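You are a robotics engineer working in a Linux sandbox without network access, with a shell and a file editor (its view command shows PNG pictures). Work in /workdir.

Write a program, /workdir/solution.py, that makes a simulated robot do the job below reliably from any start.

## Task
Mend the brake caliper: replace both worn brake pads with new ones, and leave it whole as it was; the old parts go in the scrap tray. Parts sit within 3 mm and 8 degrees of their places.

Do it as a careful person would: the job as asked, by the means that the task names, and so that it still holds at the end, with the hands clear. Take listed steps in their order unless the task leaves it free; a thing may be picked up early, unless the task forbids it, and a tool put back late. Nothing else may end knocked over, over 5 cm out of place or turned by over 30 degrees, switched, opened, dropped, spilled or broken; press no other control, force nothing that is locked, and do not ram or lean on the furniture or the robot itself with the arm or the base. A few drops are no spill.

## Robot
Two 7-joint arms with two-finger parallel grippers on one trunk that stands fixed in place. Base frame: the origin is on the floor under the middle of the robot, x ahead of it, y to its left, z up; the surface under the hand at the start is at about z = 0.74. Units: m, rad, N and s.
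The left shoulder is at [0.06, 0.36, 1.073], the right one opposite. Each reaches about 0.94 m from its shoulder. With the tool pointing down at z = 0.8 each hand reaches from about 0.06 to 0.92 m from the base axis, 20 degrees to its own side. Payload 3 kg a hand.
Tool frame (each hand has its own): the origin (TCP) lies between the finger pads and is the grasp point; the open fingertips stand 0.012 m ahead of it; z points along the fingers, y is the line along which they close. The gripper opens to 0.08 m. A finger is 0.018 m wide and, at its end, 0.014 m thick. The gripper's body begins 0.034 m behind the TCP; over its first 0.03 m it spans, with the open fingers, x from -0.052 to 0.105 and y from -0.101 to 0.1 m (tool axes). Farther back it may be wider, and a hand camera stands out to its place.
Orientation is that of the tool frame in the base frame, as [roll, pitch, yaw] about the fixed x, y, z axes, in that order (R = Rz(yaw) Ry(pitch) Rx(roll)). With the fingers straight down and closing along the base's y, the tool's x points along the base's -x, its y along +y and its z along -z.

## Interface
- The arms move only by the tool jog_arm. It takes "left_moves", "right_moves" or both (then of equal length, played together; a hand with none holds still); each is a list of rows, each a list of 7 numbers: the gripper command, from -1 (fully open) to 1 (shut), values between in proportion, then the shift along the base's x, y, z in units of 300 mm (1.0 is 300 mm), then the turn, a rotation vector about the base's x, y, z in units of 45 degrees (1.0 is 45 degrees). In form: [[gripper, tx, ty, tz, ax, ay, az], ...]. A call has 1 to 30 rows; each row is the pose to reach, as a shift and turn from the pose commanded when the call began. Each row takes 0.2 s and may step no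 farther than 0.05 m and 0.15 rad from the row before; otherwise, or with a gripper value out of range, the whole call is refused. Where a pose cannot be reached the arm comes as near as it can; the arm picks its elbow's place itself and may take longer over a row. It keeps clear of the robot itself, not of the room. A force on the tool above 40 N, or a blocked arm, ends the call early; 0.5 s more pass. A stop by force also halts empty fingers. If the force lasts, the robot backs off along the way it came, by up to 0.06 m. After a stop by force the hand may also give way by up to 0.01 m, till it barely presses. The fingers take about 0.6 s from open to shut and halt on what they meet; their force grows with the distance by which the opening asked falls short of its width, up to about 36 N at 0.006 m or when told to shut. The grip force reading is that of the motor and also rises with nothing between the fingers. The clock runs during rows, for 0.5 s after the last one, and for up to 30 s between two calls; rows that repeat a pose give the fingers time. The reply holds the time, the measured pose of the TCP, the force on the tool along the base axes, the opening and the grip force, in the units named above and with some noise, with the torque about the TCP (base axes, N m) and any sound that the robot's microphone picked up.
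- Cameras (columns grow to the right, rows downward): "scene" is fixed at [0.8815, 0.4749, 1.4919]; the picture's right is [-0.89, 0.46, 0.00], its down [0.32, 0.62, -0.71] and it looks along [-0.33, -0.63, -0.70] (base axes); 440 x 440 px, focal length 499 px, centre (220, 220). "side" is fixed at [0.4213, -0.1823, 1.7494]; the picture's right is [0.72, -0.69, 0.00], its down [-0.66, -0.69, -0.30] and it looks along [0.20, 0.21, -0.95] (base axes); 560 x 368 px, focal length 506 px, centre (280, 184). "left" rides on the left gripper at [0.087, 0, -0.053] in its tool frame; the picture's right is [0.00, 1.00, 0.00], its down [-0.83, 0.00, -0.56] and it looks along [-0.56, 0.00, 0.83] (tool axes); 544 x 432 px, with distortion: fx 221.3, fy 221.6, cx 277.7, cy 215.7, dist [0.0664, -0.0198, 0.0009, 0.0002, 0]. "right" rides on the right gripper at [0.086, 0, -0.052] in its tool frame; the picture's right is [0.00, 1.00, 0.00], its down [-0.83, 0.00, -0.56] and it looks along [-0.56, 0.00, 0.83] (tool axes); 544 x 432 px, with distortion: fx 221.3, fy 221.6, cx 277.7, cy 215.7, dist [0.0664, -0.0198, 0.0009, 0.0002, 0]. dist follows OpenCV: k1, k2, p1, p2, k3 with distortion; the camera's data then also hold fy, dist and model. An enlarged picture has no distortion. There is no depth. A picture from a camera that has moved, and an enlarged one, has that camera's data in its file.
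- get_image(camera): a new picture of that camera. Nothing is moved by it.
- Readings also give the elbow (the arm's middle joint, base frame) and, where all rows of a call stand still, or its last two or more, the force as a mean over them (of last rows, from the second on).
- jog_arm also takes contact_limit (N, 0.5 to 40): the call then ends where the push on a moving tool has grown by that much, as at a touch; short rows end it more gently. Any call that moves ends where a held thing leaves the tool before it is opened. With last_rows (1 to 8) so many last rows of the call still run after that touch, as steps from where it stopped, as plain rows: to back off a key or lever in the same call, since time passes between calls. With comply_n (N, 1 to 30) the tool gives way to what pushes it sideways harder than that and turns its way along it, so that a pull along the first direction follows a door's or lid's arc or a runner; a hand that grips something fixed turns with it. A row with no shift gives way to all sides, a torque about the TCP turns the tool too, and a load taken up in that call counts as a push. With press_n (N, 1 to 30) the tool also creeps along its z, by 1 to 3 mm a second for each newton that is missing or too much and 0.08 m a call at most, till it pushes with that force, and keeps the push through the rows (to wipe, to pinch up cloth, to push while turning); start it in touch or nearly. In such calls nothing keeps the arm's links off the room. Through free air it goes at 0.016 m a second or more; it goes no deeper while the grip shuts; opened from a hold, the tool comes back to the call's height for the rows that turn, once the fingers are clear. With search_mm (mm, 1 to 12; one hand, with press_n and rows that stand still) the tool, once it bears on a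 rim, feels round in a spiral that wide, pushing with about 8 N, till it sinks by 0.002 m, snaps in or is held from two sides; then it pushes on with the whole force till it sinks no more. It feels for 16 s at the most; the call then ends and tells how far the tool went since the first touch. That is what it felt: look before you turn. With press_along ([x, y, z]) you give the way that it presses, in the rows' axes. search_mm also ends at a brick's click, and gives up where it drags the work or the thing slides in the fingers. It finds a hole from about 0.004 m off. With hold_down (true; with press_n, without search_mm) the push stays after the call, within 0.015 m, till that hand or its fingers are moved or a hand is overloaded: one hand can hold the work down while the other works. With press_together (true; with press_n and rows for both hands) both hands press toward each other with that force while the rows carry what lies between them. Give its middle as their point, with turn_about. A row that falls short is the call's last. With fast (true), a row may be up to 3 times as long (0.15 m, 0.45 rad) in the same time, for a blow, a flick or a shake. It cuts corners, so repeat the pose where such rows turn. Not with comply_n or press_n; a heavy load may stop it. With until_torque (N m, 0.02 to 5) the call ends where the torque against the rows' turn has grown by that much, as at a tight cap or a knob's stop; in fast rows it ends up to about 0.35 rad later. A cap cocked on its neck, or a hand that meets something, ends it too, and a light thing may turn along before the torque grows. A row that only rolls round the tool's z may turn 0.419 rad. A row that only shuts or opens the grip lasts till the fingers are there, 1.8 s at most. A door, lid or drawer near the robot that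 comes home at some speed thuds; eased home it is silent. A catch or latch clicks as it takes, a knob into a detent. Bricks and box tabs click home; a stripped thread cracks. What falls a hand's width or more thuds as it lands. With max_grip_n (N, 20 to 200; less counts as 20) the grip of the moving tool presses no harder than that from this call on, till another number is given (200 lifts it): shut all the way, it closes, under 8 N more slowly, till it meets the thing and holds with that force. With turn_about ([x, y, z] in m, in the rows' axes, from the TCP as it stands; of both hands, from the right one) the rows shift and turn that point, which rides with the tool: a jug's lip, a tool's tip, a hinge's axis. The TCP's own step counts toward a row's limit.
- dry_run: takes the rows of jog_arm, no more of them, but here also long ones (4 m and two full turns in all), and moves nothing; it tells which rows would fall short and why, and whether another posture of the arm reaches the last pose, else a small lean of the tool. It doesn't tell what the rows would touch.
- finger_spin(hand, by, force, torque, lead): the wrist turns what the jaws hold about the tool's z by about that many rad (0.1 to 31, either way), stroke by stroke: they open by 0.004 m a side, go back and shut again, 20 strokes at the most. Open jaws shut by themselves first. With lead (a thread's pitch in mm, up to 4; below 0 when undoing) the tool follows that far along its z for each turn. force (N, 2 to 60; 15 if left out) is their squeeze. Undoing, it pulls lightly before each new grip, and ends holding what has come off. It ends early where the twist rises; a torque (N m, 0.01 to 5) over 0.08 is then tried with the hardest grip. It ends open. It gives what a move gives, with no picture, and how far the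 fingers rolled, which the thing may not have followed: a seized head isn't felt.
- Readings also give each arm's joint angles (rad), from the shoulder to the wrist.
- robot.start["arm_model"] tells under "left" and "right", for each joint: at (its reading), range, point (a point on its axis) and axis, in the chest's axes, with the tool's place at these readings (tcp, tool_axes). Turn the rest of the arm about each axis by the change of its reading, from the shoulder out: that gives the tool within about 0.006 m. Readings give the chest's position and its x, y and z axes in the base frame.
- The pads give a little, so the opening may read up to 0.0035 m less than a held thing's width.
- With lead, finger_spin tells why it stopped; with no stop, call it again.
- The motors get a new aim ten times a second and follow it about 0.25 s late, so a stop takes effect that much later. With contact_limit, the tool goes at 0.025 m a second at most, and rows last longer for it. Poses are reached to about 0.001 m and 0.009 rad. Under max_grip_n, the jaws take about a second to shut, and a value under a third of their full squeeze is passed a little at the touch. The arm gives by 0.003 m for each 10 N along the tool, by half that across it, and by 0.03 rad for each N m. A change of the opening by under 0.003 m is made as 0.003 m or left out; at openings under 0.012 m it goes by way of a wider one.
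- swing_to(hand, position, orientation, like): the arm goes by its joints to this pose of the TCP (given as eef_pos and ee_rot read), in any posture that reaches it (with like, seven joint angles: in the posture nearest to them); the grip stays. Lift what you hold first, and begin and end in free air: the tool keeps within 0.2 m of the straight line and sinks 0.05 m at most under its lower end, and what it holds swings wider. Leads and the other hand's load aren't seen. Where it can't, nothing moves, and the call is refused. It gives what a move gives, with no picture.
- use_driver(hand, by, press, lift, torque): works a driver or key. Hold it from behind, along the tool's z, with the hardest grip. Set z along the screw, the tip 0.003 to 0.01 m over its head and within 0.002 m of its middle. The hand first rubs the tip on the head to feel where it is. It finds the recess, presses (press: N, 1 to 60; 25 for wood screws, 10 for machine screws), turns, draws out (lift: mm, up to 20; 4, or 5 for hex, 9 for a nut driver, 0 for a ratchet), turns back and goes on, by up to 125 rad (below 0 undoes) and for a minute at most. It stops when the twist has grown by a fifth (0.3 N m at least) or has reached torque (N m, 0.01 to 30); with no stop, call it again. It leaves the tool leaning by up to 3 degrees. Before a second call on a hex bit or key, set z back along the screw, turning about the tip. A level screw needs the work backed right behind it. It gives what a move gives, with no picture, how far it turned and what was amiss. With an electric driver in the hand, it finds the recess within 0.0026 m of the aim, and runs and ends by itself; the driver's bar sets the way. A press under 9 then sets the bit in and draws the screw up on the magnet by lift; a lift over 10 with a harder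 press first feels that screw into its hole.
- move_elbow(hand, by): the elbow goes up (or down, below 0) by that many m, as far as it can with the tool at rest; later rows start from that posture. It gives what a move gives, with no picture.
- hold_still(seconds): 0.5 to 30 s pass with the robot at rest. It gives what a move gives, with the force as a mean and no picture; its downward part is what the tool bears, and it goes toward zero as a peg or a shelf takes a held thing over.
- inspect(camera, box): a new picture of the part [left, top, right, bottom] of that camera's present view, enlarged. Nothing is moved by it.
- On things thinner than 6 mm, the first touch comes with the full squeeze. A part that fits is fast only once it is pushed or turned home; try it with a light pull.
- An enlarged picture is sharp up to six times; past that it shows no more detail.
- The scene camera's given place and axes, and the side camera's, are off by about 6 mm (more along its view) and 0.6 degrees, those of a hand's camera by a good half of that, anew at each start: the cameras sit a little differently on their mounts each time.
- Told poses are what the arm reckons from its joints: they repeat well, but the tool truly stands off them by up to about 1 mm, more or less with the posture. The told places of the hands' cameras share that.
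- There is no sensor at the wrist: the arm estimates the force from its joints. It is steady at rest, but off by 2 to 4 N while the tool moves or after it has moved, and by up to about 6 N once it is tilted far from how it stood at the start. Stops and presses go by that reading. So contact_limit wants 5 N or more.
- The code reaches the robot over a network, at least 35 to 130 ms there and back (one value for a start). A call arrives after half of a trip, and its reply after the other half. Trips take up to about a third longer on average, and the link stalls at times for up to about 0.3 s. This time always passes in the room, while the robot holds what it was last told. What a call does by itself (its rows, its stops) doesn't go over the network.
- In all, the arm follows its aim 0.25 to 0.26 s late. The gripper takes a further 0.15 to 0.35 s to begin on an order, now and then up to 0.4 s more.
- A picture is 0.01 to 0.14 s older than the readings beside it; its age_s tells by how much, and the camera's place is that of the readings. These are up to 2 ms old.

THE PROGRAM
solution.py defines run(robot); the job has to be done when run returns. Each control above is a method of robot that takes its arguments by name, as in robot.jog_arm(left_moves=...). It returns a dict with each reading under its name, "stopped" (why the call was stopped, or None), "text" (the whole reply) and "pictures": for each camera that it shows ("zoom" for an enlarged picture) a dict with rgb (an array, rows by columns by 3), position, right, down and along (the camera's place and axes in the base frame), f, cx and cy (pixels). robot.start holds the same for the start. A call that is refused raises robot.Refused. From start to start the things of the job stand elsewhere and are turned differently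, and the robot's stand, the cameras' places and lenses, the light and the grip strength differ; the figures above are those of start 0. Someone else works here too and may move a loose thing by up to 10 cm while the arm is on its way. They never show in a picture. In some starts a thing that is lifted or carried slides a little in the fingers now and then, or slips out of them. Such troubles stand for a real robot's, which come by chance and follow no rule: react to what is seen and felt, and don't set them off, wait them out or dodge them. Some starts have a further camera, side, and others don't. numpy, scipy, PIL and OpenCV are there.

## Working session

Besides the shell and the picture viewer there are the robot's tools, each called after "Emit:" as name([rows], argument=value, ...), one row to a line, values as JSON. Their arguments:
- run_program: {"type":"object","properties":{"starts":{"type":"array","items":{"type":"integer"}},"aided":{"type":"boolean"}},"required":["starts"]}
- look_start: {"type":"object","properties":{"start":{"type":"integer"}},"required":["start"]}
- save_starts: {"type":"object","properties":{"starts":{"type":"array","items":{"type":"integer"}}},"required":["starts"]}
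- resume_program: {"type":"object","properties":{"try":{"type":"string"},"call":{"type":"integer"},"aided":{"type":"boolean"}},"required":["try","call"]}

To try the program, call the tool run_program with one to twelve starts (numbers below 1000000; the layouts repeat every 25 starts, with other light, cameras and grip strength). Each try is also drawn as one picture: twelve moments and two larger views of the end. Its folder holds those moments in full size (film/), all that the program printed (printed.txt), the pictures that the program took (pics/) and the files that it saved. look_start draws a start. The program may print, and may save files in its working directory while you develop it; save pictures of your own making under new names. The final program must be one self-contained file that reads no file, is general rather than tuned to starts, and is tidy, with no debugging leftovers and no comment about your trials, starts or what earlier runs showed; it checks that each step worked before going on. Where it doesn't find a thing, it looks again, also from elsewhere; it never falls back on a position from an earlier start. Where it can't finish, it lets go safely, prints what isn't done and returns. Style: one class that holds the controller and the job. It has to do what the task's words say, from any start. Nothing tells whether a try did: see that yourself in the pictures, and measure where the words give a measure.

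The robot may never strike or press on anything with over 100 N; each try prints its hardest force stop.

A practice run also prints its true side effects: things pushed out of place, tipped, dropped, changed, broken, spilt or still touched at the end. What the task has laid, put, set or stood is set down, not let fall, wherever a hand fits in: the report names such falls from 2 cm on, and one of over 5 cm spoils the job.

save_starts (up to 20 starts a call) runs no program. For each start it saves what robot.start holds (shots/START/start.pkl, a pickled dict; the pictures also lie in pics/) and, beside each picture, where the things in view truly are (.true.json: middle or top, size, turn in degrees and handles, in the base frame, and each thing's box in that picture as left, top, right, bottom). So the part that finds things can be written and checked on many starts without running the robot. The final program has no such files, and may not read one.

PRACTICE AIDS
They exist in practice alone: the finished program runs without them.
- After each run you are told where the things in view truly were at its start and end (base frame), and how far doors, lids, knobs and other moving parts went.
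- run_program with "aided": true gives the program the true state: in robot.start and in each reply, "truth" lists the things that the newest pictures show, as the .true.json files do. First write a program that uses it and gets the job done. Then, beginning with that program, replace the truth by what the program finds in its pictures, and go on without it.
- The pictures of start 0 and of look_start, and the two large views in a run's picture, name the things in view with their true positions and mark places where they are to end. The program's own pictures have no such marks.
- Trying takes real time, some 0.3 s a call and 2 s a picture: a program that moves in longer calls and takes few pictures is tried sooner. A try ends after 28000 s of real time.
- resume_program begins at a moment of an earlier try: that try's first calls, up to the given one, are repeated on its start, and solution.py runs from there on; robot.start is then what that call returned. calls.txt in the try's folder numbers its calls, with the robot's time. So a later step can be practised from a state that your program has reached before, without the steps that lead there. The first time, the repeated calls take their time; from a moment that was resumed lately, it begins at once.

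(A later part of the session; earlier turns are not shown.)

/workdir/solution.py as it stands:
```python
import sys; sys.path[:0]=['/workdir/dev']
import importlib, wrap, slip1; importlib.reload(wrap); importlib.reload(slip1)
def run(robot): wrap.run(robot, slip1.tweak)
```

```bash
cd /workdir && sed -n 800,1100p job.py; cat dev/wrap.py; cat tools/lg.sh tools/rep.py; ls
```

```text
        A pad that lies flat is taken by the sides of its plate, with its tab away from the camera.
        """
        if self.lies_flat(part):
            across = pose(z=-24, ry=-90) if roll(part.pose) > 0 else pose(z=-24, ry=90) @ pose(rz=180)
            return self.with_room(arm, part.pose @ across, pose(z=5) @ DOWN, self.bench)
        lean = arm.lean if part in self.pads else 0
        pivot = part.pose @ pose(*part.grip, rz=heading(part.seat)) @ pose(ry=-lean)
        return self.with_room(arm, pivot, pose(z=part.depth) @ DOWN, self.bench + 1)

    def grasp(self, arm, part):
        """Close the fingers on a part that has just been measured."""
        width, opening = (43.5, 50) if self.lies_flat(part) else (part.width, part.opening)
        on_caliper = abs(part.pose[2, 3] - self.bench - BENCH_BELOW) < 18
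        arm.opening = opening if on_caliper else min(opening + 8, 80)
        target = self.grip_pose(arm, part)
        way = target[:3, 2]
        self.travel(arm, target @ pose(z=-40))
        behind = self.approach(arm, target @ pose(z=-18), way)
        self.move(arm, pose(*18 * way) @ behind, step=4, contact_limit=8)
        if (target - self.tool(arm))[:3, 3] @ way > 3.8:
            raise RuntimeError(f'the fingers met something above the {part.name}')
        arm.opening = 0
        self.move(arm, arm.aim, max_grip_n=20 if part in self.worn else 200)
        self.move(arm, arm.aim, hold=1)
        if abs(self.width(arm) - width) > 3:
            raise RuntimeError(f'the fingers missed the {part.name}')
        arm.held, arm.held_width = part, self.width(arm)
        part.in_hand, part.seated = inv(self.tool(arm)) @ part.pose, False

    def withdraw(self, arm):
        """Take the held part clear of where it is: a threaded pin along its holes, all else upward."""
        where = self.place_of(arm, arm.held)
        x, y, z = (inv(arm.caliper @ self.pin.seat) @ where)[:3, 3]
        if arm.held is self.pin and x > -55 and np.hypot(y, z) < 5:
            self.shift(arm, -(64 + x) * arm.caliper[:3, 0], step=6)
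        else:
            way = where[:3, 2] if arm.held in self.pads and where[2, 2] > 0.85 else UP
            self.shift(arm, way * np.clip(self.safe_level(arm) - arm.aim[2, 3], 0, arm.held.lift), step=7)

    def let_go(self, arm, opening, back=48):
        arm.held = None
        self.open_to(arm, min(opening, 80))
        self.move(arm, arm.aim @ pose(z=-back), step=15)

    def lower(self, arm, target):
        """Bring the held part down on what lies under it, which should be at the target."""
        self.move(arm, raised(target, 8), step=20)
        for limit in (5, 8):
            self.move(arm, raised(target, -3), step=2, contact_limit=limit)
            if self.tool(arm)[2, 3] < target[2, 3] + 3:
                return
        raise RuntimeError(f'something lies under the {arm.held.name}')

    def set_aside(self, arm, part):
        """Lay a part on its spot of the bench, the right way up as far as the hand can turn it."""
        spot = part.park @ part.rests[0][1]
        pivot = spot @ pose(*part.grip)

        def laying():
            return self.with_room(arm, pivot, inv(pivot) @ spot @ inv(part.in_hand), self.bench)

        self.travel(arm, raised(laying(), 15))
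        self.measure_grip(arm)
        self.lower(arm, laying())
        self.let_go(arm, arm.held_width + 16)
        self.confirm(arm, part, spot, (12, 12, 2, 2, 4, 20))
        if part is self.spring and abs(roll(part.pose)) > 45:
            raise RuntimeError('the pad spring lies rolled over')

    def hand_over(self, giver, part):
        """Pass a pad that is held by its sides to the other hand, which takes it by its tab."""
        taker = self.other(giver)
        self.travel(giver, giver.caliper @ pose(-150, 0, 110, rz=-90 * giver.side) @ pose(ry=-45) @ DOWN)
        self.measure_grip(giver)
        self.active, taker.opening = taker, part.opening + 8
        part.pose, part.shown = self.place_of(giver, part), part.body
        self.travel(taker, self.grip_pose(taker, part) @ pose(z=-48))
        if not self.locate(taker, part, (4, 4, 4, 3, 3, 3)):
            raise RuntimeError(f'the {part.name} does not show in the other hand')
        self.grasp(taker, part)
        self.let_go(giver, 60, 60)
        self.use(taker)

    def swing_down(self, arm, part, spot):
        """Stand a pad on its edge at a spot and let it swing down in the fingers till it almost lies."""
        foot = apply(part.in_hand, (0, 0, -37.7))
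        length, lean = np.hypot(foot[0], foot[2]), np.degrees(np.arctan2(foot[0], foot[2]))

        def swung(pad_tilt, tool_tilt):
            return spot @ pose(ry=-pad_tilt) @ pose(z=length, ry=pad_tilt - tool_tilt) @ DOWN

        first = max(25 - lean, 15)
        self.move(arm, raised(swung(first, first + lean), 80))
        self.lower(arm, raised(swung(first, first + lean), 1))
        for pad_tilt, tool_tilt in ((30, 22), (35, 19), (45, 12), (55, 6), (65, 0), (72, 0)):
            self.move(arm, raised(swung(pad_tilt, tool_tilt), -1), step=4)
        return spot @ pose(-37.7, 0, 3, ry=-90) @ pose(rz=heading(part.seat))

    def scrap(self, arm, part):
        """Lay a worn pad flat in the tray."""
        self.find_tray(arm)
        self.measure_grip(arm)
        floor = self.bench + 4
        spot = pose(*apply(self.tray.pose, (25, 35 * part.side, 0))[:2], floor, rz=heading(self.tray.pose))
        if abs(self.slant(part)) < 50:
            lying = self.swing_down(arm, part, spot)
        else:
            target = self.with_room(arm, spot @ pose(-35), DOWN, floor)
            self.travel(arm, raised(target, 40))
            self.lower(arm, target)
            lying = self.place_of(arm, part)
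        self.let_go(arm, arm.held_width + 12, 70)
        self.confirm(arm, part, lying, (14, 8, 2.5, 2, 5, 15))
        self.find_tray(arm)
        if not self.in_tray(part):
            raise RuntimeError(f'the {part.name} is not in the tray')

    def line_up(self, arm, part, way, distance):
        """Hold a part at a distance from its seat, and measure it and the caliper in one picture."""
        self.travel(arm, pose(*-way * distance) @ arm.caliper @ part.seat @ inv(part.in_hand))
        view = self.look(arm, middle_of(part, pose(*-way * distance / 2) @ arm.caliper @ part.seat), 65)
        self.measure_grip(arm, view)
        found, score = self.measure(arm, view, self.caliper, arm.caliper, (1.2, 1.2, 1.2, 0, 0, 0.4))
        return found if score > self.caliper.seen else arm.caliper

    def slide_in(self, arm, part, way, entry, standoff, nudges, limit, slack):
        """Slide a part along a way to within `slack` of its seat, with a light push.

        Where it catches, it is drawn back, measured again and tried with the next nudge sideways.
        Gives the tool's pose for the part at home.
        """
        for number, nudge in enumerate(nudges):
            caliper = self.line_up(arm, part, way, standoff + 3 * number)
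            home = caliper @ pose(*nudge) @ part.seat @ inv(part.in_hand)
            start = self.approach(arm, pose(*-way * entry) @ home, way)
            self.move(arm, pose(*way * (entry + 1)) @ start, step=3, contact_limit=limit)
            if (home - self.tool(arm))[:3, 3] @ way < slack:
                return caliper @ part.seat @ inv(part.in_hand)
            self.move(arm, start, step=8)
        raise RuntimeError(f'the {part.name} does not go in')

    def press_home(self, arm, way, home, overshoot, limit):
        """Push firmly toward the tool's pose at home, and tell whether the part was heard to snap in."""
        self.shift(arm, way * ((home - self.tool(arm))[:3, 3] @ way + overshoot), step=3, contact_limit=limit)
        snapped = 'snap' in self.reply['text']
        self.move(arm, self.tool(arm))
        return snapped

    def leave_seated(self, arm, part):
        self.let_go(arm, part.opening)
        seat = arm.caliper @ part.seat
        self.confirm(arm, part, seat, (4, 3, 4, 3, 6, 4))
        if norm(middle_of(part) - middle_of(part, seat)) > 2.3 or norm(difference(part.pose, seat)[1]) > 6.5:
            raise RuntimeError(f'the {part.name} is not seated')
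        part.seated = True

    def fit_pad(self, arm, part):
        """Slide the pad in where its slot leaves it most play, then set it back against the piston."""
        nudges = [(dx - 1.15 * part.side, dy, 0) for dx, dy in ((0, 0), (1, 0), (-1, 0), (0, 1.2), (0, -1.2))]
        home = self.slide_in(arm, part, -UP, 42, 60, nudges, 8, 2.5)
        self.shift(arm, UP)
        self.shift(arm, np.append((home - self.tool(arm))[:2, 3], 0))
        self.shift(arm, -2.5 * UP, step=2, contact_limit=5)
        self.leave_seated(arm, part)

    def fit_spring(self, arm, part):
        """Pass the spring between the pads' tabs edge first, then level it, which spreads them."""
        caliper = self.line_up(arm, part, -UP, 32)

        def holding(x, z, tilt):
            return caliper @ pose(x, 0, z, ry=-tilt) @ inv(part.in_hand)

        self.move(arm, holding(3, 30, 38))
        self.approach(arm, holding(3, 25, 38), -UP)
        for target in (holding(2.2, 21, 38), holding(0, 17, 38), holding(0, 11, 38)):
            if self.move(arm, target, step=3, contact_limit=8):
                raise RuntimeError('the pad spring catches on a pad')
        self.move(arm, holding(0, 11, 19))
        self.move(arm, holding(0, 11, 0))
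        self.lower(arm, holding(0, 0, 0))
        self.leave_seated(arm, part)

    def fit_pin(self, arm, part):
        """Thread the pin and push it home, if need be with the shut fingertips on its head."""
        way = arm.caliper[:3, 0]
        nudges = [(0, dy, dz) for dy, dz in ((0, 0), (0, 1.2), (0, -1.2), (1, 0), (-1, 0))]
        home = self.slide_in(arm, part, way, 54, 74, nudges, 10, 28)
        if not self.press_home(arm, way, home, 4, 20):
            part.pose = arm.caliper @ part.seat
            self.let_go(arm, part.opening, 16)
            arm.opening, home = 0, part.pose @ pose(-21.2, 0, 6.5) @ DOWN
            self.move(arm, pose(*-34 * way + 16 * UP) @ home, hold=3)
            self.approach(arm, pose(*-34 * way) @ home, -UP)
            if not any(self.press_home(arm, way, home, 10, limit) for limit in (28, 34)):
                raise RuntimeError('the pad pin did not snap in')
            self.shift(arm, -6 * way)
        self.leave_seated(arm, part)

    def fit_cover(self, arm, part):
        nudges = [(dx, dy, 0) for dx, dy in ((0, 0), (1, 0), (-1, 0), (0, 1), (0, -1))]
        home = self.slide_in(arm, part, -UP, 22, 32, nudges, 8, 4)
        if not any(self.press_home(arm, -UP, home, 14 + extra, 34 + extra) for extra in (0, 3)):
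            raise RuntimeError('the dust cover did not snap on')
        self.leave_seated(arm, part)

    # -------------------------------------------------------------------------------------- job

    def recover(self, arm, part):
        """After a failed step: keep what is still held, else note where it fell, and get clear."""
        arm.aim = self.tool(arm)
        if arm.held and abs(self.width(arm) - arm.held_width) < 3.5:
            self.withdraw(arm)
            return
        if arm.held:
            part.near = middle_of(part, self.place_of(arm, part))
            places = [place for place in (part.pose, arm.caliper @ part.seat)
                      if norm((middle_of(part, place) - part.near)[:2]) < 55]
            part.pose = places[0] if places else None
        self.let_go(arm, max(part.opening, self.width(arm)), 30)

    def attempt(self, arm, part, deliver):
        """Take a part, unless it is held, and deliver it. A bad grip is changed first."""
        holder = next((hand for hand in self.arms if hand.held), arm)
        self.use(holder)
        if not holder.held:
            self.find(holder, part)
            if self.in_tray(part):
                return True
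            self.grasp(holder, part)
            self.withdraw(holder)
        if part in self.new and abs(self.slant(part)) > 50:
            self.hand_over(holder, part)
        elif part not in self.pads and deliver != self.set_aside and abs(self.slant(part)) > 18:
            self.set_aside(holder, part)
        else:
            deliver(holder, part)
            return True
        return False

    def carry(self, arm, part, deliver):
        """Deliver a part, starting again from wherever it is when a step fails."""
        failed = False
        for _ in range(ATTEMPTS):
            try:
                if failed:
                    self.recover(self.active, part)
                failed = False
                if self.attempt(arm, part, deliver):
                    return
            except self.troubles as trouble:
                print(f'{part.name}: {trouble}')
                failed = True
        raise RuntimeError(f'gave up on the {part.name}')

    def abandon(self, arm):
        """Set down what the arm holds, open its fingers and take it out of the way."""
        if arm.held:
            self.withdraw(arm)
            self.travel(arm, arm.caliper @ pose(-170, 90 * arm.side, 0) @ DOWN)
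            self.shift(arm, -BENCH_BELOW * UP, step=3, contact_limit=6)
        self.let_go(arm, self.width(arm) + 10)
        self.stand_by(arm)

    def repair(self, to_do):
        """Do the job, striking each step off the list once it has been checked."""
        self.survey()
        main = self.left if self.caliper.pose[1, 3] > 15 else self.right
        self.use(main)
        self.choose_parking(main)
        while to_do:
            _, arm, part, deliver = to_do[0]
            self.carry(arm or main, part, deliver)
            to_do.pop(0)
        self.stand_by(main)

    def work(self):
        to_do = [*(('take off', None, part, self.set_aside) for part in (self.cover, self.pin, self.spring)),
                 *(('scrap', self.right, part, self.scrap) for part in self.worn),
                 *(('fit', self.left, part, self.fit_pad) for part in self.new),
                 ('refit', None, self.spring, self.fit_spring), ('refit', None, self.pin, self.fit_pin),
                 ('refit', None, self.cover, self.fit_cover)]
        try:
            self.repair(to_do)
        except self.troubles as trouble:
            print(f'Stopped: {trouble}. Not done:', ', '.join(f'{verb} the {part.name}' for verb, _, part, _ in to_do))
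            for arm in self.arms if self.active else ():
                with suppress(*self.troubles):
                    self.abandon(arm)


def run(robot):
    CaliperRepair(robot).work()
"""development wrapper: logs calls, fits and truth; the job itself never sees the truth"""
import sys, os, pickle, traceback, importlib, time
sys.path[:0]=['/workdir']
import numpy as np, cv2
import job
importlib.reload(job)
from job import *
np.set_printoptions(precision=1,suppress=True,linewidth=250)
def six(M):
    import warnings
    with warnings.catch_warnings():
        warnings.simplefilter('ignore'); return np.r_[M[:3,3],Rotation.from_matrix(M[:3,:3]).as_euler('xyz',degrees=True)]
class Spy:
    def __init__(s,robot):
        s.r=robot; s.start=robot.start; s.Refused=robot.Refused; s.log=open('log.txt','w'); s.n=0; s.known={}; s.truth=None; s.events=[]; s.t=0
    def say(s,*a): print(*a,file=s.log,flush=True)
    def __getattr__(s,name):
        f=getattr(s.r,name)
        def call(**kw):
            s.n+=1
            try: q=f(**kw)
            except Exception as e: s.say(s.n,name,'EXC',e); raise
            st=[fr.name for fr in traceback.extract_stack() if fr.filename.endswith('job.py')][2:]
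            s.t=q.get('clock',s.t)
            if name in('jog_arm','move_elbow','swing_to'):
                h=kw.get('hand') or ('left' if 'left_moves' in kw else 'right')
                extra=[l for l in q['text'].split('\n') if l and not l.startswith(('left_','right_','clock','chest','left joints allow','right joints allow','stops so far'))]
                P=pose(*np.array(q[h+'_eef_pos'])*1000,*np.degrees(q[h+'_ee_rot']))
                s.say(s.n,'/'.join(x for x in st if x not in('move','carry','work')),h[0],'t',q['clock'],six(P@DOWN),'F',np.array(q[h+'_contact_force']),'w %.1f g %.0f'%(q[h+'_grip_width']*1000,q[h+'_finger_force']),'ey %.2f'%q[h+'_elbow'][1],' | '.join(x[:110] for x in extra))
            elif name=='dry_run':
                if 'fall short' in q['text']: s.say(s.n,'dry_run',q['text'][:150].replace('\n',' '))
            else:
                s.say(s.n,'LOOK','/'.join(st[2:]))
                s.truth=q.get('truth')
                for t in s.truth or ():
                    if 'centre' in t and t['name']!='leaflet':
                        k=(t['name'],tuple(t['centre']),t['yaw'],t['tilt'])
                        if k not in s.known: s.say('        T',*k)
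                        s.known[k]=1
            return q
        return call
def run(robot, tweak=None):
    spy=Spy(robot); fits=[]; views=[]; real=job.fit; names={id(v):k for k,v in vars(job).items() if isinstance(v,SimpleNamespace)}
    def fit(looks,guess,pivot,spread):
        F,sc=real(looks,guess,pivot,spread); v,body,others=looks[0]; nm=names.get(id(body),'fingers')
        st=[fr.name for fr in traceback.extract_stack() if fr.filename.endswith('job.py') and fr.name not in('measure','<genexpr>')]
        if not hasattr(v,'k'):
            v.k=len(views); views.append(dict(rgb=v.rgb,focal=v.focal,centre=v.centre,eye=v.eye,tool=v.tool,width=v.width,call=spy.n,truth=spy.truth))
        P,_=visible_edges(v,body,F,others)
        fits.append(dict(k=v.k,name=nm,by=st[-1],F=F,score=sc,guess=guess,pivot=pivot,spread=spread,px=project(v,apply(inv(v.eye)@F,P)),others=[(names.get(id(b)),w) for b,w in others]))
        if st[-1]!='scan' or sc>.35: spy.say('      fit v%d'%v.k,st[-1],nm,'%.2f'%sc,six(F),'d',six(inv(pivot)@F@inv(guess)@pivot))
        return F,sc
    job.fit=fit
    def pr(*a): spy.say('PRINT',*a); print(f'[{spy.n}]',*[str(x)[:110] for x in a])
    job.print=pr
    try:
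        if tweak: tweak(job,spy)
        else: job.run(spy)
    except Exception:
        spy.say(traceback.format_exc()); print(traceback.format_exc()[-500:])
    finally:
        job.fit=real; pickle.dump(dict(views=views,fits=fits),open('fits.pkl','wb'))
#!/bin/bash
# lg.sh run from to : log lines of calls from..to
awk -v a=$2 -v b=$3 '/^[0-9]+ /{n=$1} n>=a&&n<=b' /workdir/runs/$1/log.txt | grep -v "^[0-9]* LOOK" | sed -E 's/  +/ /g; s/stopped in row ([0-9]+) \((left|right) hand\): the force on the tool changed.*/TOUCH\1/; s/ ey -?[0-9.]+//' | cut -c1-${4:-170}
def edit(*pairs, path='/workdir/job.py'):
    s=open(path).read()
    for a,b in zip(pairs[::2],pairs[1::2]):
        assert s.count(a)==1,(s.count(a),a)
        s=s.replace(a,b)
    open(path,'w').write(s)
def between(start,end,new,path='/workdir/job.py'):
    s=open(path).read(); assert s.count(start)==1,(s.count(start),start); i=s.index(start); j=s.index(end,i+1)
    open(path,'w').write(s[:i]+new+s[j:])
__pycache__
dev
job.py
pics
runs
shots
solution.py
src
start0
tools
```

```bash
cd /workdir && cp job.py dev/job_024.py && printf "import sys; sys.path[:0]=['/workdir/dev']\nimport importlib, wrap; importlib.reload(wrap)\nrun = wrap.run\n" > solution.py && cp solution.py dev/sol_wrap.py && python -c "import job; print('ok')"; python -m pyflakes job.py 2>&1 | head; awk 'length>120' job.py | wc -l
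```

```text
ok
python3.13: No module named pyflakes
0
```

Emit:
run_program(starts=[1,7], aided=true)

```text
start 1: the program ran to its end; ended at 558 s after 385 calls; force stops 0; side effects: none; picture: runs/024_start1/film.png
truly, at the start (base frame, m): new brake pad middle [0.729, 0.259, 0.776], turned -90.0 degrees; new brake pad middle [0.729, 0.191, 0.776], turned -90.0 degrees; dust cover middle [0.755, -0.01, 0.828], turned -90.0 degrees; scrap tray top [0.745, -0.275, 0.744], turned -90.0 degrees
truly, at the end (base frame, m): new brake pad middle [0.749, -0.01, 0.8], turned -90.0 degrees; new brake pad middle [0.762, -0.01, 0.8], turned 90.0 degrees; dust cover middle [0.755, -0.01, 0.828], turned -90.0 degrees; worn brake pad middle [0.739, -0.31, 0.746], turned -90.0 degrees; worn brake pad middle [0.738, -0.24, 0.746], turned 90.0 degrees; scrap tray top [0.745, -0.275, 0.744], turned -90.0 degrees; blue plug middle [0.559, -0.6, 0.746], turned -180.0 degrees; black plug middle [0.627, -0.585, 0.746], turned -180.0 degrees; scrap tray middle [0.745, -0.275, 0.754], turned -90.0 degrees; yellow plug middle [0.697, -0.595, 0.746], turned -180.0 degrees

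start 7: the program ran to its end; ended at 402 s after 339 calls; force stops 0; side effects: none; picture: runs/024_start7/film.png
truly, at the start (base frame, m): new brake pad middle [0.629, 0.359, 0.776], turned -90.0 degrees; new brake pad middle [0.629, 0.291, 0.776], turned -90.0 degrees; dust cover middle [0.655, 0.09, 0.828], turned -90.0 degrees; scrap tray top [0.645, -0.175, 0.744], turned -90.0 degrees; scrap tray middle [0.645, -0.175, 0.754], turned -90.0 degrees; leaflet middle [0.916, 0.025, 0.873], turned -102.0 degrees
truly, at the end (base frame, m): new brake pad middle [0.648, 0.09, 0.8], turned -90.0 degrees; new brake pad middle [0.661, 0.09, 0.8], turned 90.0 degrees; dust cover middle [0.655, 0.09, 0.828], turned -90.0 degrees; worn brake pad middle [0.638, -0.21, 0.746], turned -90.0 degrees; worn brake pad middle [0.639, -0.14, 0.746], turned 90.0 degrees; scrap tray top [0.645, -0.175, 0.744], turned -90.0 degrees; black plug middle [0.527, -0.485, 0.746], turned -180.0 degrees; blue plug middle [0.459, -0.5, 0.746], turned -180.0 degrees; scrap tray middle [0.645, -0.175, 0.754], turned -90.0 degrees; yellow plug middle [0.597, -0.495, 0.746], turned -180.0 degrees
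```

```bash
cd /workdir && tools/lg.sh 024_start1 1 110 150
```

```text
 T new brake pad (0.729, 0.259, 0.776) -90.0 3
 T new brake pad (0.729, 0.191, 0.776) -90.0 3
 T dust cover (0.755, -0.01, 0.828) -90.0 0
 fit v0 scan CALIPER 0.57 [750.3 -13.3 811.1 -0. 0. 0.1] d [-1.5 -0.7 1.1 -0. 0. 0.1]
3 repair/use/stand_by/travel l t 4.9 [ 449.9 366.1 1040.8 -0.1 -0.2 -0.1] F [ 0.4 -1.7 0.8] w 79.9 g 0 
5 repair/use/prepare/travel r t 6.9 [ 600.6 -103.6 911.2 -0.1 0.1 0.2] F [ 0.4 1.8 -0.1] w 79.9 g 0 
6 repair/use/prepare/open_to r t 8.8 [ 600.5 -103.7 910.8 0. 0. 0.2] F [0.4 1.1 0. ] w 18.0 g 0 
 T scrap tray (0.745, -0.275, 0.754) -90.0 0
8 repair/use/prepare/open_to r t 10.7 [ 600.5 -103.7 910.8 0. 0. 0.2] F [0.4 1.1 0. ] w 45.1 g 0 
10 repair/use/prepare/open_to r t 12.4 [ 600.5 -103.8 910.8 0. 0. 0.2] F [0.4 1.1 0. ] w 72.0 g 0 
12 repair/use/prepare r t 13.8 [710.3 -83.6 890.4 -0.1 0.1 0.3] F [ 0.5 1.1 -0.2] w 72.0 g 0 
14 repair/use/prepare r t 15.4 [710.1 16.9 890.9 0. 0. 0.2] F [ 0.4 0.3 -0.1] w 72.0 g 0 
16 repair/use/prepare r t 16.6 [750.3 -13.6 880.7 0. 0.1 0.2] F [0.3 0.8 0.1] w 72.0 g 0 
 fit v1 calibrate fingers 0.84 [ 600.2 -104. 911.6 180. -0. -179.8] d [ 0.3 -0.3 -0.7 -0. -0. -0. ]
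 fit v2 calibrate CALIPER 0.62 [755. -8.4 810.5 0. -0. 0.3] d [ 4.7 4.9 -0.6 0. -0. 0.2]
18 repair/choose_parking/travel/shift r t 20.0 [750.3 -12.8 929.8 0. 0. 0.2] F [0.4 1.9 0. ] w 72.0 g 0 
19 repair/choose_parking/travel r t 22.0 [ 605.1 -249.1 930.1 0.1 -0.1 0.3] F [0.5 2.5 0. ] w 72.0 g 0 
 T black plug (0.627, -0.585, 0.746) -180.0 90
 T blue plug (0.559, -0.6, 0.746) -180.0 90
 T yellow plug (0.697, -0.595, 0.746) -180.0 90
21 repair/attempt/use/stand_by/travel l t 22.8 [ 449.9 370.9 1040.5 0. 0. -0. ] F [-0.1 -1.3 0. ] w 79.9 g 0 
23 repair/attempt/find/examine/travel r t 25.0 [755.2 -9.2 876.7 -0.2 0.2 0.2] F [ 0.5 2.2 -0.3] w 79.9 g 0 
 fit v3 best_within COVER 0.77 [754.6 -8.5 810.1 0. 0.2 0.1] d [ 0. 0.3 -0.3 0. 0.2 -0. ]
26 repair/attempt/grasp/travel r t 26.1 [754.9 -8.5 867.5 0. 0. 0.2] F [-0.6 1.6 1.3] w 79.9 g 0 
27 repair/attempt/grasp/approach r t 26.8 [755.1 -8.4 854.7 0. 0. 0.2] F [1.3 1.8 0.2] w 79.9 g 0 
28 repair/attempt/grasp/approach r t 27.6 [754.7 -8.6 849.5 0. 0. 0.2] F [0.3 2.4 1. ] w 79.9 g 0 
29 repair/attempt/grasp/approach r t 28.3 [755.1 -8.4 846.6 0.2 0.5 0.2] F [0.7 0.7 0.5] w 79.9 g 0 
30 repair/attempt/grasp r t 29.9 [754.9 -9. 827.6 -0.1 0.1 -0.3] F [-0.1 1.7 1. ] w 79.9 g 0 
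31 repair/attempt/grasp r t 32.5 [753.9 -8.8 826.8 -0.1 0.2 -0.3] F [1. 2.6 0.7] w 61.7 g 30 
32 repair/attempt/grasp r t 33.5 [753.9 -8.8 826.8 -0.1 0.2 -0.3] F [1.1 2.7 0.7] w 61.7 g 30 
33 repair/attempt/withdraw/shift r t 35.8 [754.7 -8.8 859.2 -0.1 0.2 -0.3] F [0.3 2.1 0. ] w 61.7 g 31 heard: pop
35 repair/attempt/set_aside/travel r t 38.5 [ 569.5 -379.5 858.9 -0.1 0.1 -0.2] F [ 0.5 2.2 -0.6] w 61.7 g 30 
36 repair/attempt/set_aside/travel r t 40.1 [ 570.5 -379.7 772.5 -0.1 0.1 -0.3] F [ 1.1 2.4 -1.2] w 61.7 g 30 
 T dust cover (0.571, -0.381, 0.773) -90.0 0
 fit v4 measure_grip COVER 0.66 [ 571. -379.5 755.3 0. -0.1 0.2] d [ 0. -0.2 0.1 0. -0.2 -0.1]
39 repair/attempt/set_aside/lower r t 41.2 [ 570.1 -379.6 764.9 -0.1 0.2 -0.3] F [-1. 1.4 -0.3] w 61.7 g 30 
40 repair/attempt/set_aside/lower r t 43.1 [ 570.6 -379.5 756.9 -0.1 0.2 -0.3] F [0.9 1.4 0. ] w 61.7 g 30 TOUCH6
41 repair/attempt/set_aside/let_go/open_to r t 44.9 [ 570.6 -379.5 756.9 -0.1 0.2 -0.3] F [0.7 1.5 0.2] w 77.8 g 0 
42 repair/attempt/set_aside/let_go r t 46.2 [ 570.2 -380. 804.8 -0.1 0.1 -0.3] F [ 0.8 1.4 -0.9] w 77.8 g 0 
 T dust cover (0.571, -0.381, 0.758) -90.0 0
 fit v5 best_within COVER 0.72 [ 571. -379.4 740.2 0. 0.1 0.1] d [ 0.5 -0. -0.2 0. 0.1 -0. ]
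45 repair/attempt/find/examine/travel/shift r t 48.4 [ 570.3 -379.4 874.6 -0.1 -0.1 -0.3] F [0.2 1.1 0.4] w 13.9 g 0 
46 repair/attempt/find/examine/travel r t 51.2 [718.8 -8.1 874.2 -0. -0. 0.2] F [ 0.9 1.6 -0.3] w 13.9 g 0 
 T pad spring (0.755, -0.01, 0.816) -90.0 0
 T pad pin (0.749, -0.01, 0.819) -90.0 90
 T worn brake pad (0.746, -0.01, 0.8) -90.0 0
 T worn brake pad (0.764, -0.01, 0.8) 90.0 0
 fit v6 best_within PIN 0.75 [729.6 -9.1 819.6 0. 0.5 0.2] d [-0.5 -0.1 -0. 0. 0.5 0. ]
49 repair/attempt/grasp/travel r t 52.2 [718.7 -8.8 866.6 -0.2 0.6 0.1] F [0.6 0.9 0.7] w 13.9 g 0 
50 repair/attempt/grasp/approach r t 53.1 [718.8 -9. 852.2 -0.2 0.6 0.1] F [0.7 1.3 0.4] w 13.9 g 0 
51 repair/attempt/grasp/approach r t 53.8 [719.3 -9. 849.7 0.3 0.4 0.1] F [1.4 1.8 1.2] w 13.9 g 0 
52 repair/attempt/grasp/approach r t 54.6 [718.9 -8.9 844.3 -0.2 0.6 0.1] F [0.1 0.7 0. ] w 13.9 g 0 
53 repair/attempt/grasp r t 56.1 [719.2 -8.9 826.8 -0.2 0.6 0.1] F [ 1.1 1.4 -0.1] w 13.9 g 0 
54 repair/attempt/grasp r t 57.3 [719.4 -8.9 827.3 0.1 0.4 0.2] F [1.5 3.5 0.8] w 10.6 g 30 
55 repair/attempt/grasp r t 58.2 [719.4 -8.9 827.3 0.1 0.4 0.2] F [1.5 3.8 0.8] w 10.6 g 30 
56 repair/attempt/withdraw/shift r t 61.0 [655.4 -9.4 826.7 0.1 0.5 0.1] F [ 0. 1.9 -0.4] w 10.6 g 31 heard: pop
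58 repair/attempt/set_aside/travel/shift r t 62.0 [656.5 -9.7 855.6 0.1 0.5 0.1] F [ 0.3 1.9 -1. ] w 10.6 g 30 
59 repair/attempt/set_aside/travel r t 63.7 [ 559.2 -198.8 855.7 -0. 3.8 -0.1] F [0.3 2.6 0.3] w 10.6 g 30 
60 repair/attempt/set_aside/travel r t 65.3 [ 560.1 -198.9 769.8 -0. 3.8 -0.1] F [ 0. 1.4 -0.1] w 10.6 g 30 
 T pad pin (0.589, -0.2, 0.76) -90.0 87
 fit v7 measure_grip PIN 0.61 [ 569.9 -198.7 761.1 0.1 3.1 0.4] d [-0. 0.2 0.2 -0.1 -0.8 -0.5]
63 repair/attempt/set_aside/lower r t 66.3 [ 559.7 -198.9 762.4 0.2 4.3 -0.1] F [-0.6 2.4 -0.2] w 10.6 g 30 
64 repair/attempt/set_aside/lower r t 68.2 [ 560.2 -198.7 754.7 0.2 4.3 -0.1] F [-0.3 1.1 1.1] w 10.6 g 30 TOUCH6
65 repair/attempt/set_aside/let_go/open_to r t 69.9 [ 560.2 -198.7 754.7 -0.3 4.4 -0.1] F [0. 1.3 0.4] w 26.6 g 0 
66 repair/attempt/set_aside/let_go r t 71.3 [ 563.3 -199.2 802.6 -0.3 4.4 -0.1] F [ 0.5 1.6 -1.3] w 26.6 g 0 
 T pad pin (0.588, -0.197, 0.745) -90.0 86
 fit v8 best_within PIN 0.70 [ 569.9 -195.7 746.3 0. 4.5 -1.7] d [-0.2 3. 0.2 0. 0.5 -1.9]
 fit v8 best_within PIN 0.26 [ 557.8 -195.4 747.2 -0. 3. -1.9] d [ 7.7 3.4 0.2 -0. -1. -2. ]
 fit v8 best_within PIN 0.10 [ 542.7 -190.3 748.8 -0. 2.9 -7.6] d [12.4 6.7 0.4 -0. -1.1 -7.7]
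69 repair/attempt/find/examine/travel/shift r t 73.8 [ 563.4 -199.7 875.4 -0.3 4.4 -0.6] F [1.7 2.2 0.3] w 65.5 g 0 
70 repair/attempt/find/examine/travel r t 75.7 [753.9 -9.7 875.7 -0.3 0.7 -0.2] F [0.9 0.2 0.1] w 65.5 g 0 
 fit v9 best_within SPRING 0.62 [754.6 -8.7 810. 0.1 -0. 0.2] d [-0. 0.2 -0.4 0.1 -0. 0.1]
73 repair/attempt/grasp/travel r t 76.8 [754.2 -9.3 867.1 -0.2 0.5 -0.1] F [0.4 1.3 0.5] w 65.5 g 0 
74 repair/attempt/grasp/approach r t 77.5 [754.6 -9.4 853.3 -0.2 0.5 -0.1] F [-0.3 1.1 0.7] w 65.5 g 0 
75 repair/attempt/grasp/approach r t 78.2 [754.4 -9.2 848.8 0.1 -0.1 -0.1] F [-0.6 2.6 0.4] w 65.5 g 0 
76 repair/attempt/grasp/approach r t 79.0 [754.4 -8.5 844.6 0.1 -0.1 0.4] F [-0.4 1.5 -0.6] w 65.5 g 0 
77 repair/attempt/grasp r t 80.5 [754.6 -8.4 826.6 0. -0.1 0.4] F [-0.3 1.2 0.7] w 65.5 g 0 
78 repair/attempt/grasp r t 82.2 [754.7 -8.5 826.7 0.1 -0.1 0.4] F [0. 1. 0.8] w 50.9 g 30 
79 repair/attempt/grasp r t 83.2 [754.7 -8.5 826.7 0.1 -0.1 0.4] F [0. 1. 0.7] w 50.9 g 30 
80 repair/attempt/withdraw/shift r t 84.7 [754.7 -8.3 859.4 0.1 -0.1 0.4] F [0.5 2. 0.3] w 50.9 g 30 
82 repair/attempt/set_aside/travel r t 87.1 [ 569.3 -290.1 859. -0.1 0.1 -0. ] F [ 1.1 2.7 -0.3] w 50.9 g 30 
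83 repair/attempt/set_aside/travel r t 88.6 [ 569.9 -289.6 772. -0.1 0.1 -0. ] F [ 0.6 1.6 -0.3] w 50.9 g 30 
 T pad spring (0.57, -0.291, 0.762) -90.0 0
 fit v10 measure_grip SPRING 0.67 [ 570.6 -289.7 755.4 -0.2 -0. -0.2] d [-0.8 0.2 -0.1 0.1 -0.2 0. ]
86 repair/attempt/set_aside/lower r t 89.7 [ 569.1 -289.6 765.2 -0.1 0.2 -0. ] F [-0.5 1.6 0.6] w 50.9 g 29 
87 repair/attempt/set_aside/lower r t 91.5 [ 569.5 -289.7 756.8 -0.1 0.1 -0. ] F [0.9 1.4 0.7] w 50.9 g 29 TOUCH6
88 repair/attempt/set_aside/let_go/open_to r t 93.3 [ 569.5 -289.7 756.8 -0.1 0.1 -0. ] F [0.8 1.4 0.2] w 67.0 g 0 
89 repair/attempt/set_aside/let_go r t 94.6 [ 568.8 -289.4 804.3 -0.1 0.1 -0. ] F [ 0.7 2.1 -1.3] w 67.0 g 0 
 T pad spring (0.57, -0.291, 0.746) -90.0 0
 fit v11 best_within SPRING 0.50 [ 569.7 -289.7 739.7 0. 0.3 -0.1] d [-0.6 -0.4 -0.7 0. 0.3 -0.3]
 fit v11 best_within SPRING 0.38 [ 563.6 -290.4 746.4 -32.1 89.9 -31. ] d [-0.2 -1. -0.5 -0.1 -0.1 0.9]
 fit v11 best_within SPRING 0.14 [ 578.5 -289.7 746.9 -138.6 -89.7 145.7] d [ 1.7 -1.2 0. -0.2 -0.2 7. ]
 fit v11 best_within SPRING 0.22 [ 569.8 -289.7 753.3 -180. 0. -178.9] d [-0.5 -0.4 -0.1 -0. -0. 1. ]
 fit v11 best_within SPRING 0.50 [ 569.7 -289.7 739.7 0. 0.4 -0.1] d [-0.5 -0.4 -0.7 0. 0.4 -0.3]
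 fit v11 best_within SPRING 0.50 [ 565. -290.2 745.6 167.7 80.8 169.6] d [ 1.1 -0.6 -2.4 2. 9. 1.9]
 fit v11 best_within SPRING 0.23 [ 588.1 -290.1 737.9 -20.2 -63.3 9.9] d [ 12. 0.4 -6.3 -9.8 25. -12.6]
 fit v11 best_within SPRING 0.44 [ 569.9 -287.2 745.2 -170. 29. 178.6] d [ 2.6 0.9 -7.3 -10. -29. -1.5]
92 repair/attempt/find/examine/travel/shift r t 105.1 [ 568.7 -290.1 874. -0.1 0.1 -0. ] F [ 0.1 2.6 -0.7] w 30.0 g 0 
93 repair/attempt/find/examine/travel r t 107.4 [744. -9.4 874.2 -0.2 0.3 0. ] F [0.4 0.8 0. ] w 30.0 g 0 
 fit v12 best_within WORN_PAD 0.51 [744.2 -8.7 810.4 0. -1. -0. ] d [-0.4 0.2 -0. 0. -1. -0.2]
96 repair/attempt/grasp/travel r t 108.5 [742.5 -9. 865.9 0.2 -0.8 -0.1] F [0.7 1.5 0.5] w 30.0 g 0 
97 repair/attempt/grasp/approach r t 109.2 [743.5 -9. 852.4 0.1 -0.8 -0. ] F [-0.3 2.1 1.5] w 30.0 g 0 
98 repair/attempt/grasp/approach r t 110.0 [743.4 -9.1 847.1 0.1 -0.8 -0.1] F [0.4 0.7 0.4] w 30.0 g 0 
99 repair/attempt/grasp/approach r t 110.7 [743.4 -8.5 843.9 0. -1.3 -0. ] F [1.1 1.5 1.1] w 30.0 g 0 
100 repair/attempt/grasp r t 112.3 [743.8 -8.6 826.4 0.1 -0.7 -0.1] F [0.2 0.2 0.1] w 30.0 g 0 
101 repair/attempt/grasp r t 113.6 [744.3 -8.6 825.9 0.2 -0.7 -0. ] F [ 0.8 0.5 -0.7] w 19.7 g 18 
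102 repair/attempt/grasp r t 114.6 [744.3 -8.6 825.9 0.2 -0.7 -0. ] F [ 0.7 0.5 -0.6] w 19.7 g 18 
103 repair/attempt/withdraw/shift r t 116.9 [743.3 -8.3 885.4 0.1 -0.7 -0. ] F [-0.2 1.3 -0.4] w 19.7 g 18 
105 repair/attempt/scrap/find_tray/seek/travel/shift r t 118.1 [743.1 -8.5 929.9 0.1 -0.6 -0. ] F [ 1.9 1.9 -1.7] w 19.7 g 17 
106 repair/attempt/scrap/find_tray/seek/travel r t 120.1 [ 684.6 -258. 930.4 0.1 0.1 0.3] F [ 0.9 2.2 -0.6] w 19.7 g 18 
 T worn brake pad (0.686, -0.259, 0.905) -90.0 1
 T worn brake pad (0.686, -0.26, 0.905) -90.0 1
 fit v13 scan TRAY 0.45 [ 766.7 -254.7 741.2 -0. -0. -89.8] d [-13.2 24.1 0.8 -0. -0. -14.8]
 fit v13 scan TRAY 0.74 [ 747.5 -273.9 739.2 -0. 0. 0.2] d [ 0.7 -0. -1.2 -0. 0. 15.2]
 fit v13 scan TRAY 0.74 [ 747.5 -273.9 739.2 0. 0. 0.2] d [ 0.6 -0.4 -1.2 0. 0. -14.8]
 fit v13 scan TRAY 0.44 [ 767.2 -254.1 739.9 0. 0. 90.1] d [ 24.2 -14.5 -0.5 0. 0. 15.1]
109 repair/attempt/scrap/find_tray/travel r t 124.9 [ 757.3 -273.8 895.4 -0. 0.1 0.3] F [ 1. 1.7 -0.9] w 19.7 g 17 
110 repair/attempt/scrap/find_tray/travel r t 125.7 [ 756.9 -274. 894.8 -0. 0.1 0.3] F [ 0.8 0.8 -1.8] w 19.7 g 17 
```

View /workdir/runs/024_start1/film.png

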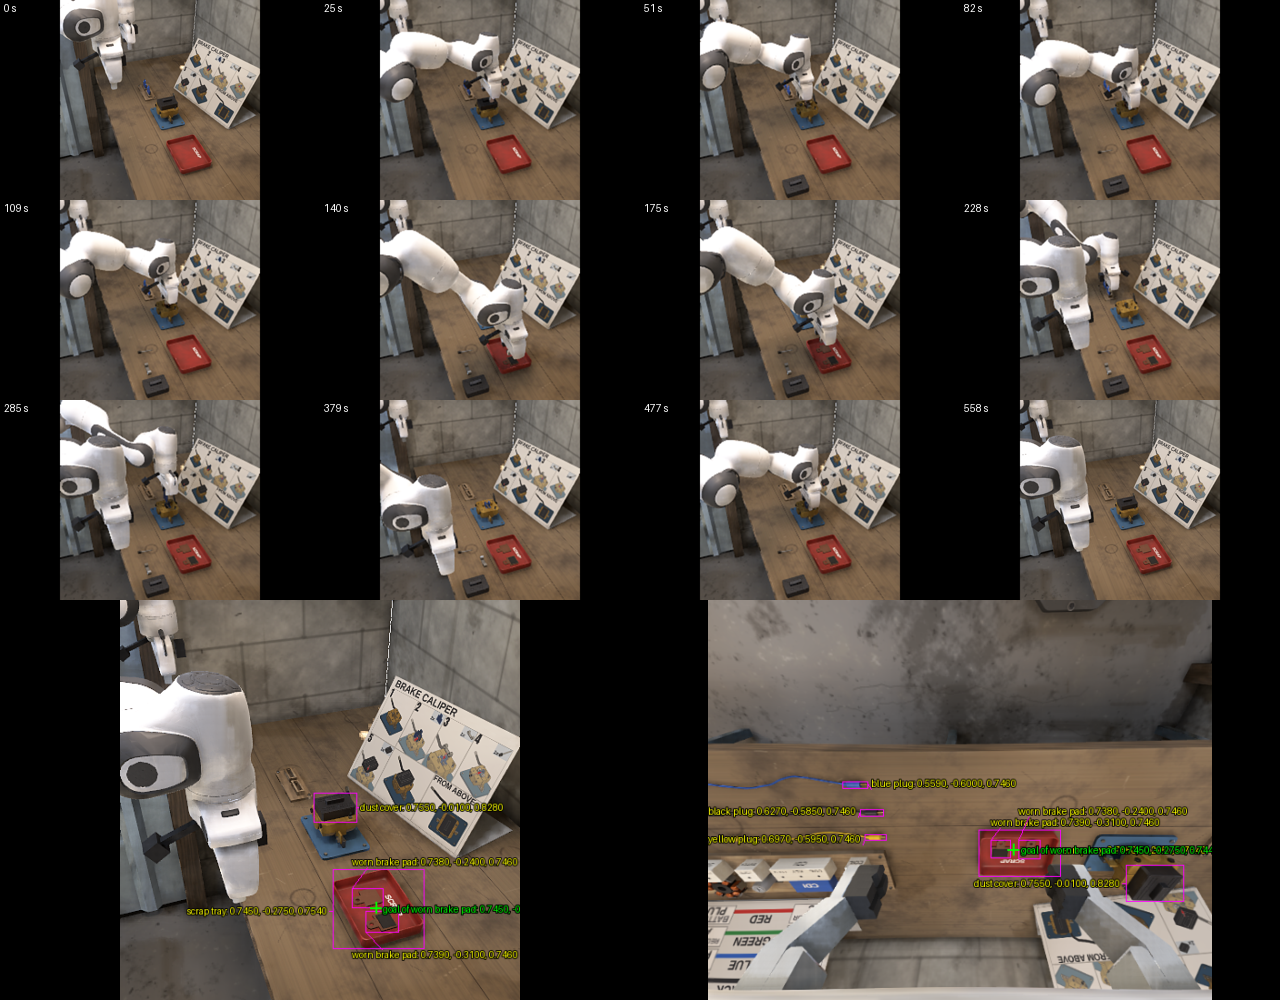

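```bash
cd /workdir && cat runs/024_start1/printed.txt; tools/lg.sh 024_start1 265 345 150 | grep -v approach
```

```text
 fit v41 scan SPRING 0.40 [371.5 9. 747.1 -83.3 90. 0. ] d [ 3.7 -0.3 0.3 -0. 0. 8.3]
 fit v41 scan SPRING 0.38 [ 385.2 14.8 753.6 -180. 0. 179.2] d [13. 6.4 0.4 -0. -0. 14.2]
 fit v43 scan SPRING 0.37 [ 721.7 65.1 750.7 -180. 0. 90.3] d [ 3.2 -14.7 -2.5 -0. -0. -14.7]
 fit v43 scan SPRING 0.37 [ 721. 65.3 750.6 -180. 0. -89.9] d [-10.1 11.9 -2.7 -0. -0. 15.1]
272 repair/attempt/find/seek/travel r t 378.6 [ 459.1 -380.3 930.7 -0. 0.1 0.1] F [0.8 2.4 0.5] w 65.8 g 0 
281 repair/attempt/find/seek/travel r t 406.4 [ 379.4 -290.2 930.1 -0.3 0. -0.1] F [1.6 0.2 0.4] w 65.8 g 0 
290 repair/attempt/find/seek/travel r t 439.3 [ 568.4 -289.8 931.1 -0.1 0.1 0. ] F [-0.2 1.7 -0.9] w 65.8 g 0 
 fit v58 scan SPRING 0.56 [ 639.6 -274.7 739.6 0. 0. -1.8] d [ 0.1 -1.8 -0.6 0. 0. 13.2]
 fit v58 scan SPRING 0.56 [ 639.5 -274.7 739.6 0. 0. -1.8] d [ -0.8 -1.6 -0.6 0. 0. -16.8]
 fit v58 scan SPRING 0.51 [ 634.3 -274.7 744.8 1.3 90. 0. ] d [ 1.3 -1.6 -1.9 -0. -0. 13.7]
 fit v58 scan SPRING 0.50 [ 633.2 -274.6 746.5 0.9 90. 0. ] d [ -0.7 -1.6 -0.3 -0. -0. -15.9]
294 repair/attempt/find/examine/travel r t 446.6 [ 639.5 -275.3 854.8 -0.2 -0.2 -1.8] F [ 0.5 2.1 -0.5] w 65.8 g 0 
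295 repair/attempt/find/examine/travel r t 447.9 [ 639.2 -275.3 805.4 -0.2 -0.1 -1.8] F [0. 0.9 0.3] w 65.8 g 0 
 fit v59 best_within SPRING 0.58 [ 639.1 -274.3 739.8 0. -0. -1.8] d [-0.4 0.4 0.1 0. -0. 0.1]
 fit v59 best_within SPRING 0.42 [ 633.9 -273.5 746.5 178.9 82.8 176.2] d [ 0.8 0.9 -0.5 0.1 7.2 -0.9]
 fit v59 best_within SPRING 0.14 [ 657.1 -275.4 745.9 -0.3 -84.1 -1.6] d [11.1 -0.1 0.4 -0. 5.9 -0. ]
 fit v59 best_within SPRING 0.23 [ 639.7 -274.7 752.2 180. 1.1 179.8] d [ 0.3 0.1 -0.5 0. -1.1 1.6]
298 repair/attempt/grasp/travel r t 450.4 [ 638.9 -274.7 797.5 -0.2 -0.1 -1.8] F [-0.2 1. 0.3] w 73.9 g 0 
302 repair/attempt/grasp r t 454.9 [ 638.5 -274.3 756.5 -0.2 -0.1 -1.8] F [ 0.1 1.6 -0.6] w 73.9 g 0 
303 repair/attempt/grasp r t 456.8 [ 638.5 -274.2 756.7 -0.2 -0.1 -1.8] F [ 0.2 1.5 -0.5] w 50.9 g 30 
304 repair/attempt/grasp r t 457.8 [ 638.5 -274.2 756.7 -0.2 -0.1 -1.8] F [ 0.2 1.5 -0.5] w 50.9 g 30 
305 repair/attempt/withdraw/shift r t 459.3 [ 638.6 -274. 791.7 -0.2 -0.1 -1.8] F [ 0. 1. -1.5] w 50.9 g 30 
306 repair/attempt/fit_spring/line_up/travel/shift r t 460.9 [ 638.7 -274.4 859. -0.2 -0.1 -1.8] F [ 2. 0.6 -0.1] w 50.9 g 30 
307 repair/attempt/fit_spring/line_up/travel r t 463.0 [754.3 -9.1 858.9 -0.3 0. -0.2] F [ 0.1 1. -0.5] w 50.9 g 30 
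 T pad spring (0.755, -0.01, 0.848) -90.0 0
 fit v60 measure_grip SPRING 0.65 [755. -8.9 842. -0.3 0. -0.1] d [-0.2 0.1 -0.3 0.3 -0.1 0. ]
 fit v60 line_up CALIPER 0.59 [754.5 -8.7 809.9 0. -0. 0.1] d [-0.1 0.1 -0.5 0. -0. -0. ]
309 repair/attempt/fit_spring r t 465.1 [746.6 -9.9 852.7 -0.2 -38. -0.1] F [0.8 1.4 1. ] w 50.9 g 30 
313 repair/attempt/fit_spring r t 468.3 [745.8 -9. 843.1 -0.2 -37.9 0.3] F [1.1 2.2 0.7] w 50.9 g 30 
314 repair/attempt/fit_spring r t 469.4 [743.4 -9.3 839.5 -0.2 -37.9 0.3] F [0. 2.4 0.1] w 50.9 g 30 
315 repair/attempt/fit_spring r t 470.5 [743.6 -9. 833.5 -0.2 -37.9 0.3] F [0.2 1.8 1.1] w 50.9 g 29 
316 repair/attempt/fit_spring r t 471.8 [748.2 -9.7 835.7 0.1 -19.2 0.2] F [1.4 1.6 0.7] w 50.9 g 30 
317 repair/attempt/fit_spring r t 473.0 [753.4 -9.2 837. 0.2 0.1 -0. ] F [ 0.4 2.5 -1.1] w 50.9 g 30 
318 repair/attempt/fit_spring/lower r t 473.7 [753.6 -9.4 834.7 0.1 0. -0. ] F [0.4 1.9 0.1] w 50.9 g 30 
319 repair/attempt/fit_spring/lower r t 475.6 [753.7 -9. 827. 0.1 0. -0. ] F [0.6 1.1 1.2] w 50.9 g 30 TOUCH6
320 repair/attempt/fit_spring/leave_seated/let_go/open_to r t 477.4 [753.7 -9.1 827. 0.1 0. -0. ] F [0.6 0.8 0.7] w 66.0 g 0 
321 repair/attempt/fit_spring/leave_seated/let_go r t 478.9 [753.4 -9.2 874.8 0.1 0. -0. ] F [0. 0.8 0. ] w 66.0 g 0 
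 fit v61 best_within SPRING 0.69 [755.1 -9.2 810. 0. -0.4 0. ] d [ 0.4 -0.3 -0.4 0. -0.4 -0.1]
 fit v61 best_within SPRING 0.58 [750.4 -9.3 814.3 -5.1 89.4 -5.1] d [ 2.3 -0.4 -2.5 -0.1 -0.6 -0.2]
 fit v61 best_within SPRING 0.19 [ 758.4 -9.3 813.6 124.2 -88.9 -125.6] d [-2.7 -0.2 -3.4 0.9 -0.6 -1.6]
 fit v61 best_within SPRING 0.37 [ 755.2 -9.2 820.7 -179.4 -0.5 -178.8] d [ 0.5 -0.4 -2.7 -0.6 0.5 1.1]
324 repair/attempt/find/examine/travel r t 481.5 [ 563.6 -195.8 854.1 -0. 4.4 -1.4] F [ 0. 0.6 -0.5] w 14.2 g 0 
325 repair/attempt/find/examine/travel r t 482.7 [ 563.7 -196.2 802.4 -0.1 4.6 -1.5] F [ 0.5 1.4 -0.7] w 14.2 g 0 
 fit v62 best_within PIN 0.72 [ 569.9 -195.8 746.4 0.1 4.5 -1.8] d [-0.1 -0.1 0.1 0.1 -0.1 -0.1]
 fit v62 best_within PIN 0.42 [ 565. -195.8 750.4 0. 12.1 -1.6] d [14.7 -0.1 0.2 -0. 7.6 0.1]
 fit v62 best_within PIN 0.11 [ 544.2 -199.5 748.4 0. -0.3 4. ] d [14.2 -2.7 0.4 0. -4.8 5.7]
328 repair/attempt/grasp/travel r t 485.1 [ 562.5 -195.6 794.2 -0.1 4.6 -1.5] F [-0.7 1.4 0.7] w 22.1 g 0 
332 repair/attempt/grasp r t 488.9 [ 559.9 -195.2 754.2 -0.1 4.6 -2. ] F [1. 1.5 0.5] w 22.1 g 0 
333 repair/attempt/grasp r t 490.0 [ 559.8 -195.2 754.1 -0.1 4.6 -2. ] F [1. 1.5 0.2] w 10.8 g 30 
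334 repair/attempt/grasp r t 491.0 [ 559.8 -195.2 754.1 -0.1 4.6 -2. ] F [1. 1.5 0.3] w 10.8 g 30 
335 repair/attempt/withdraw/shift r t 492.5 [ 559.5 -195.1 789.1 -0.1 4.6 -2. ] F [ 0.4 0.7 -0.3] w 10.8 g 29 
336 repair/attempt/fit_pin/slide_in/line_up/travel/shift r t 494.1 [ 559.6 -195.6 856. -0.1 4.6 -2. ] F [ 0. 1.2 -0.2] w 10.8 g 30 
337 repair/attempt/fit_pin/slide_in/line_up/travel r t 495.8 [644.9 -8.5 855.7 -0.3 0.1 0.1] F [ 1. 1.1 -0.3] w 10.6 g 30 
338 repair/attempt/fit_pin/slide_in/line_up/travel r t 496.8 [645.5 -8.9 826.2 -0.2 0.2 0. ] F [0.6 2.2 0.6] w 10.6 g 30 
 T pad pin (0.675, -0.01, 0.819) -90.0 90
 fit v63 measure_grip PIN 0.70 [655.9 -9.1 819.4 0.2 -0.1 -0.1] d [ 0.1 0.2 -0.2 -0.1 -0.1 0.4]
 fit v63 line_up CALIPER 0.64 [754.3 -8.8 810.2 0. -0. 0.1] d [-0.3 0. -0.2 -0. -0. -0. ]
343 repair/attempt/fit_pin/slide_in r t 502.7 [697.9 -8.4 825.5 -0.6 0.5 -0.1] F [-2.1 0.5 0.6] w 10.8 g 30 TOUCH14
344 repair/attempt/fit_pin/press_home/shift r t 505.0 [719.2 -8.6 825.1 -0.4 0.5 0.1] F [-11.2 -1.4 5.1] w 10.8 g 30 
345 repair/attempt/fit_pin/press_home r t 505.8 [719.7 -8.7 825.1 -0.3 0.2 0.1] F [ 1.3 1.7 -1.8] w 10.8 g 30 
```

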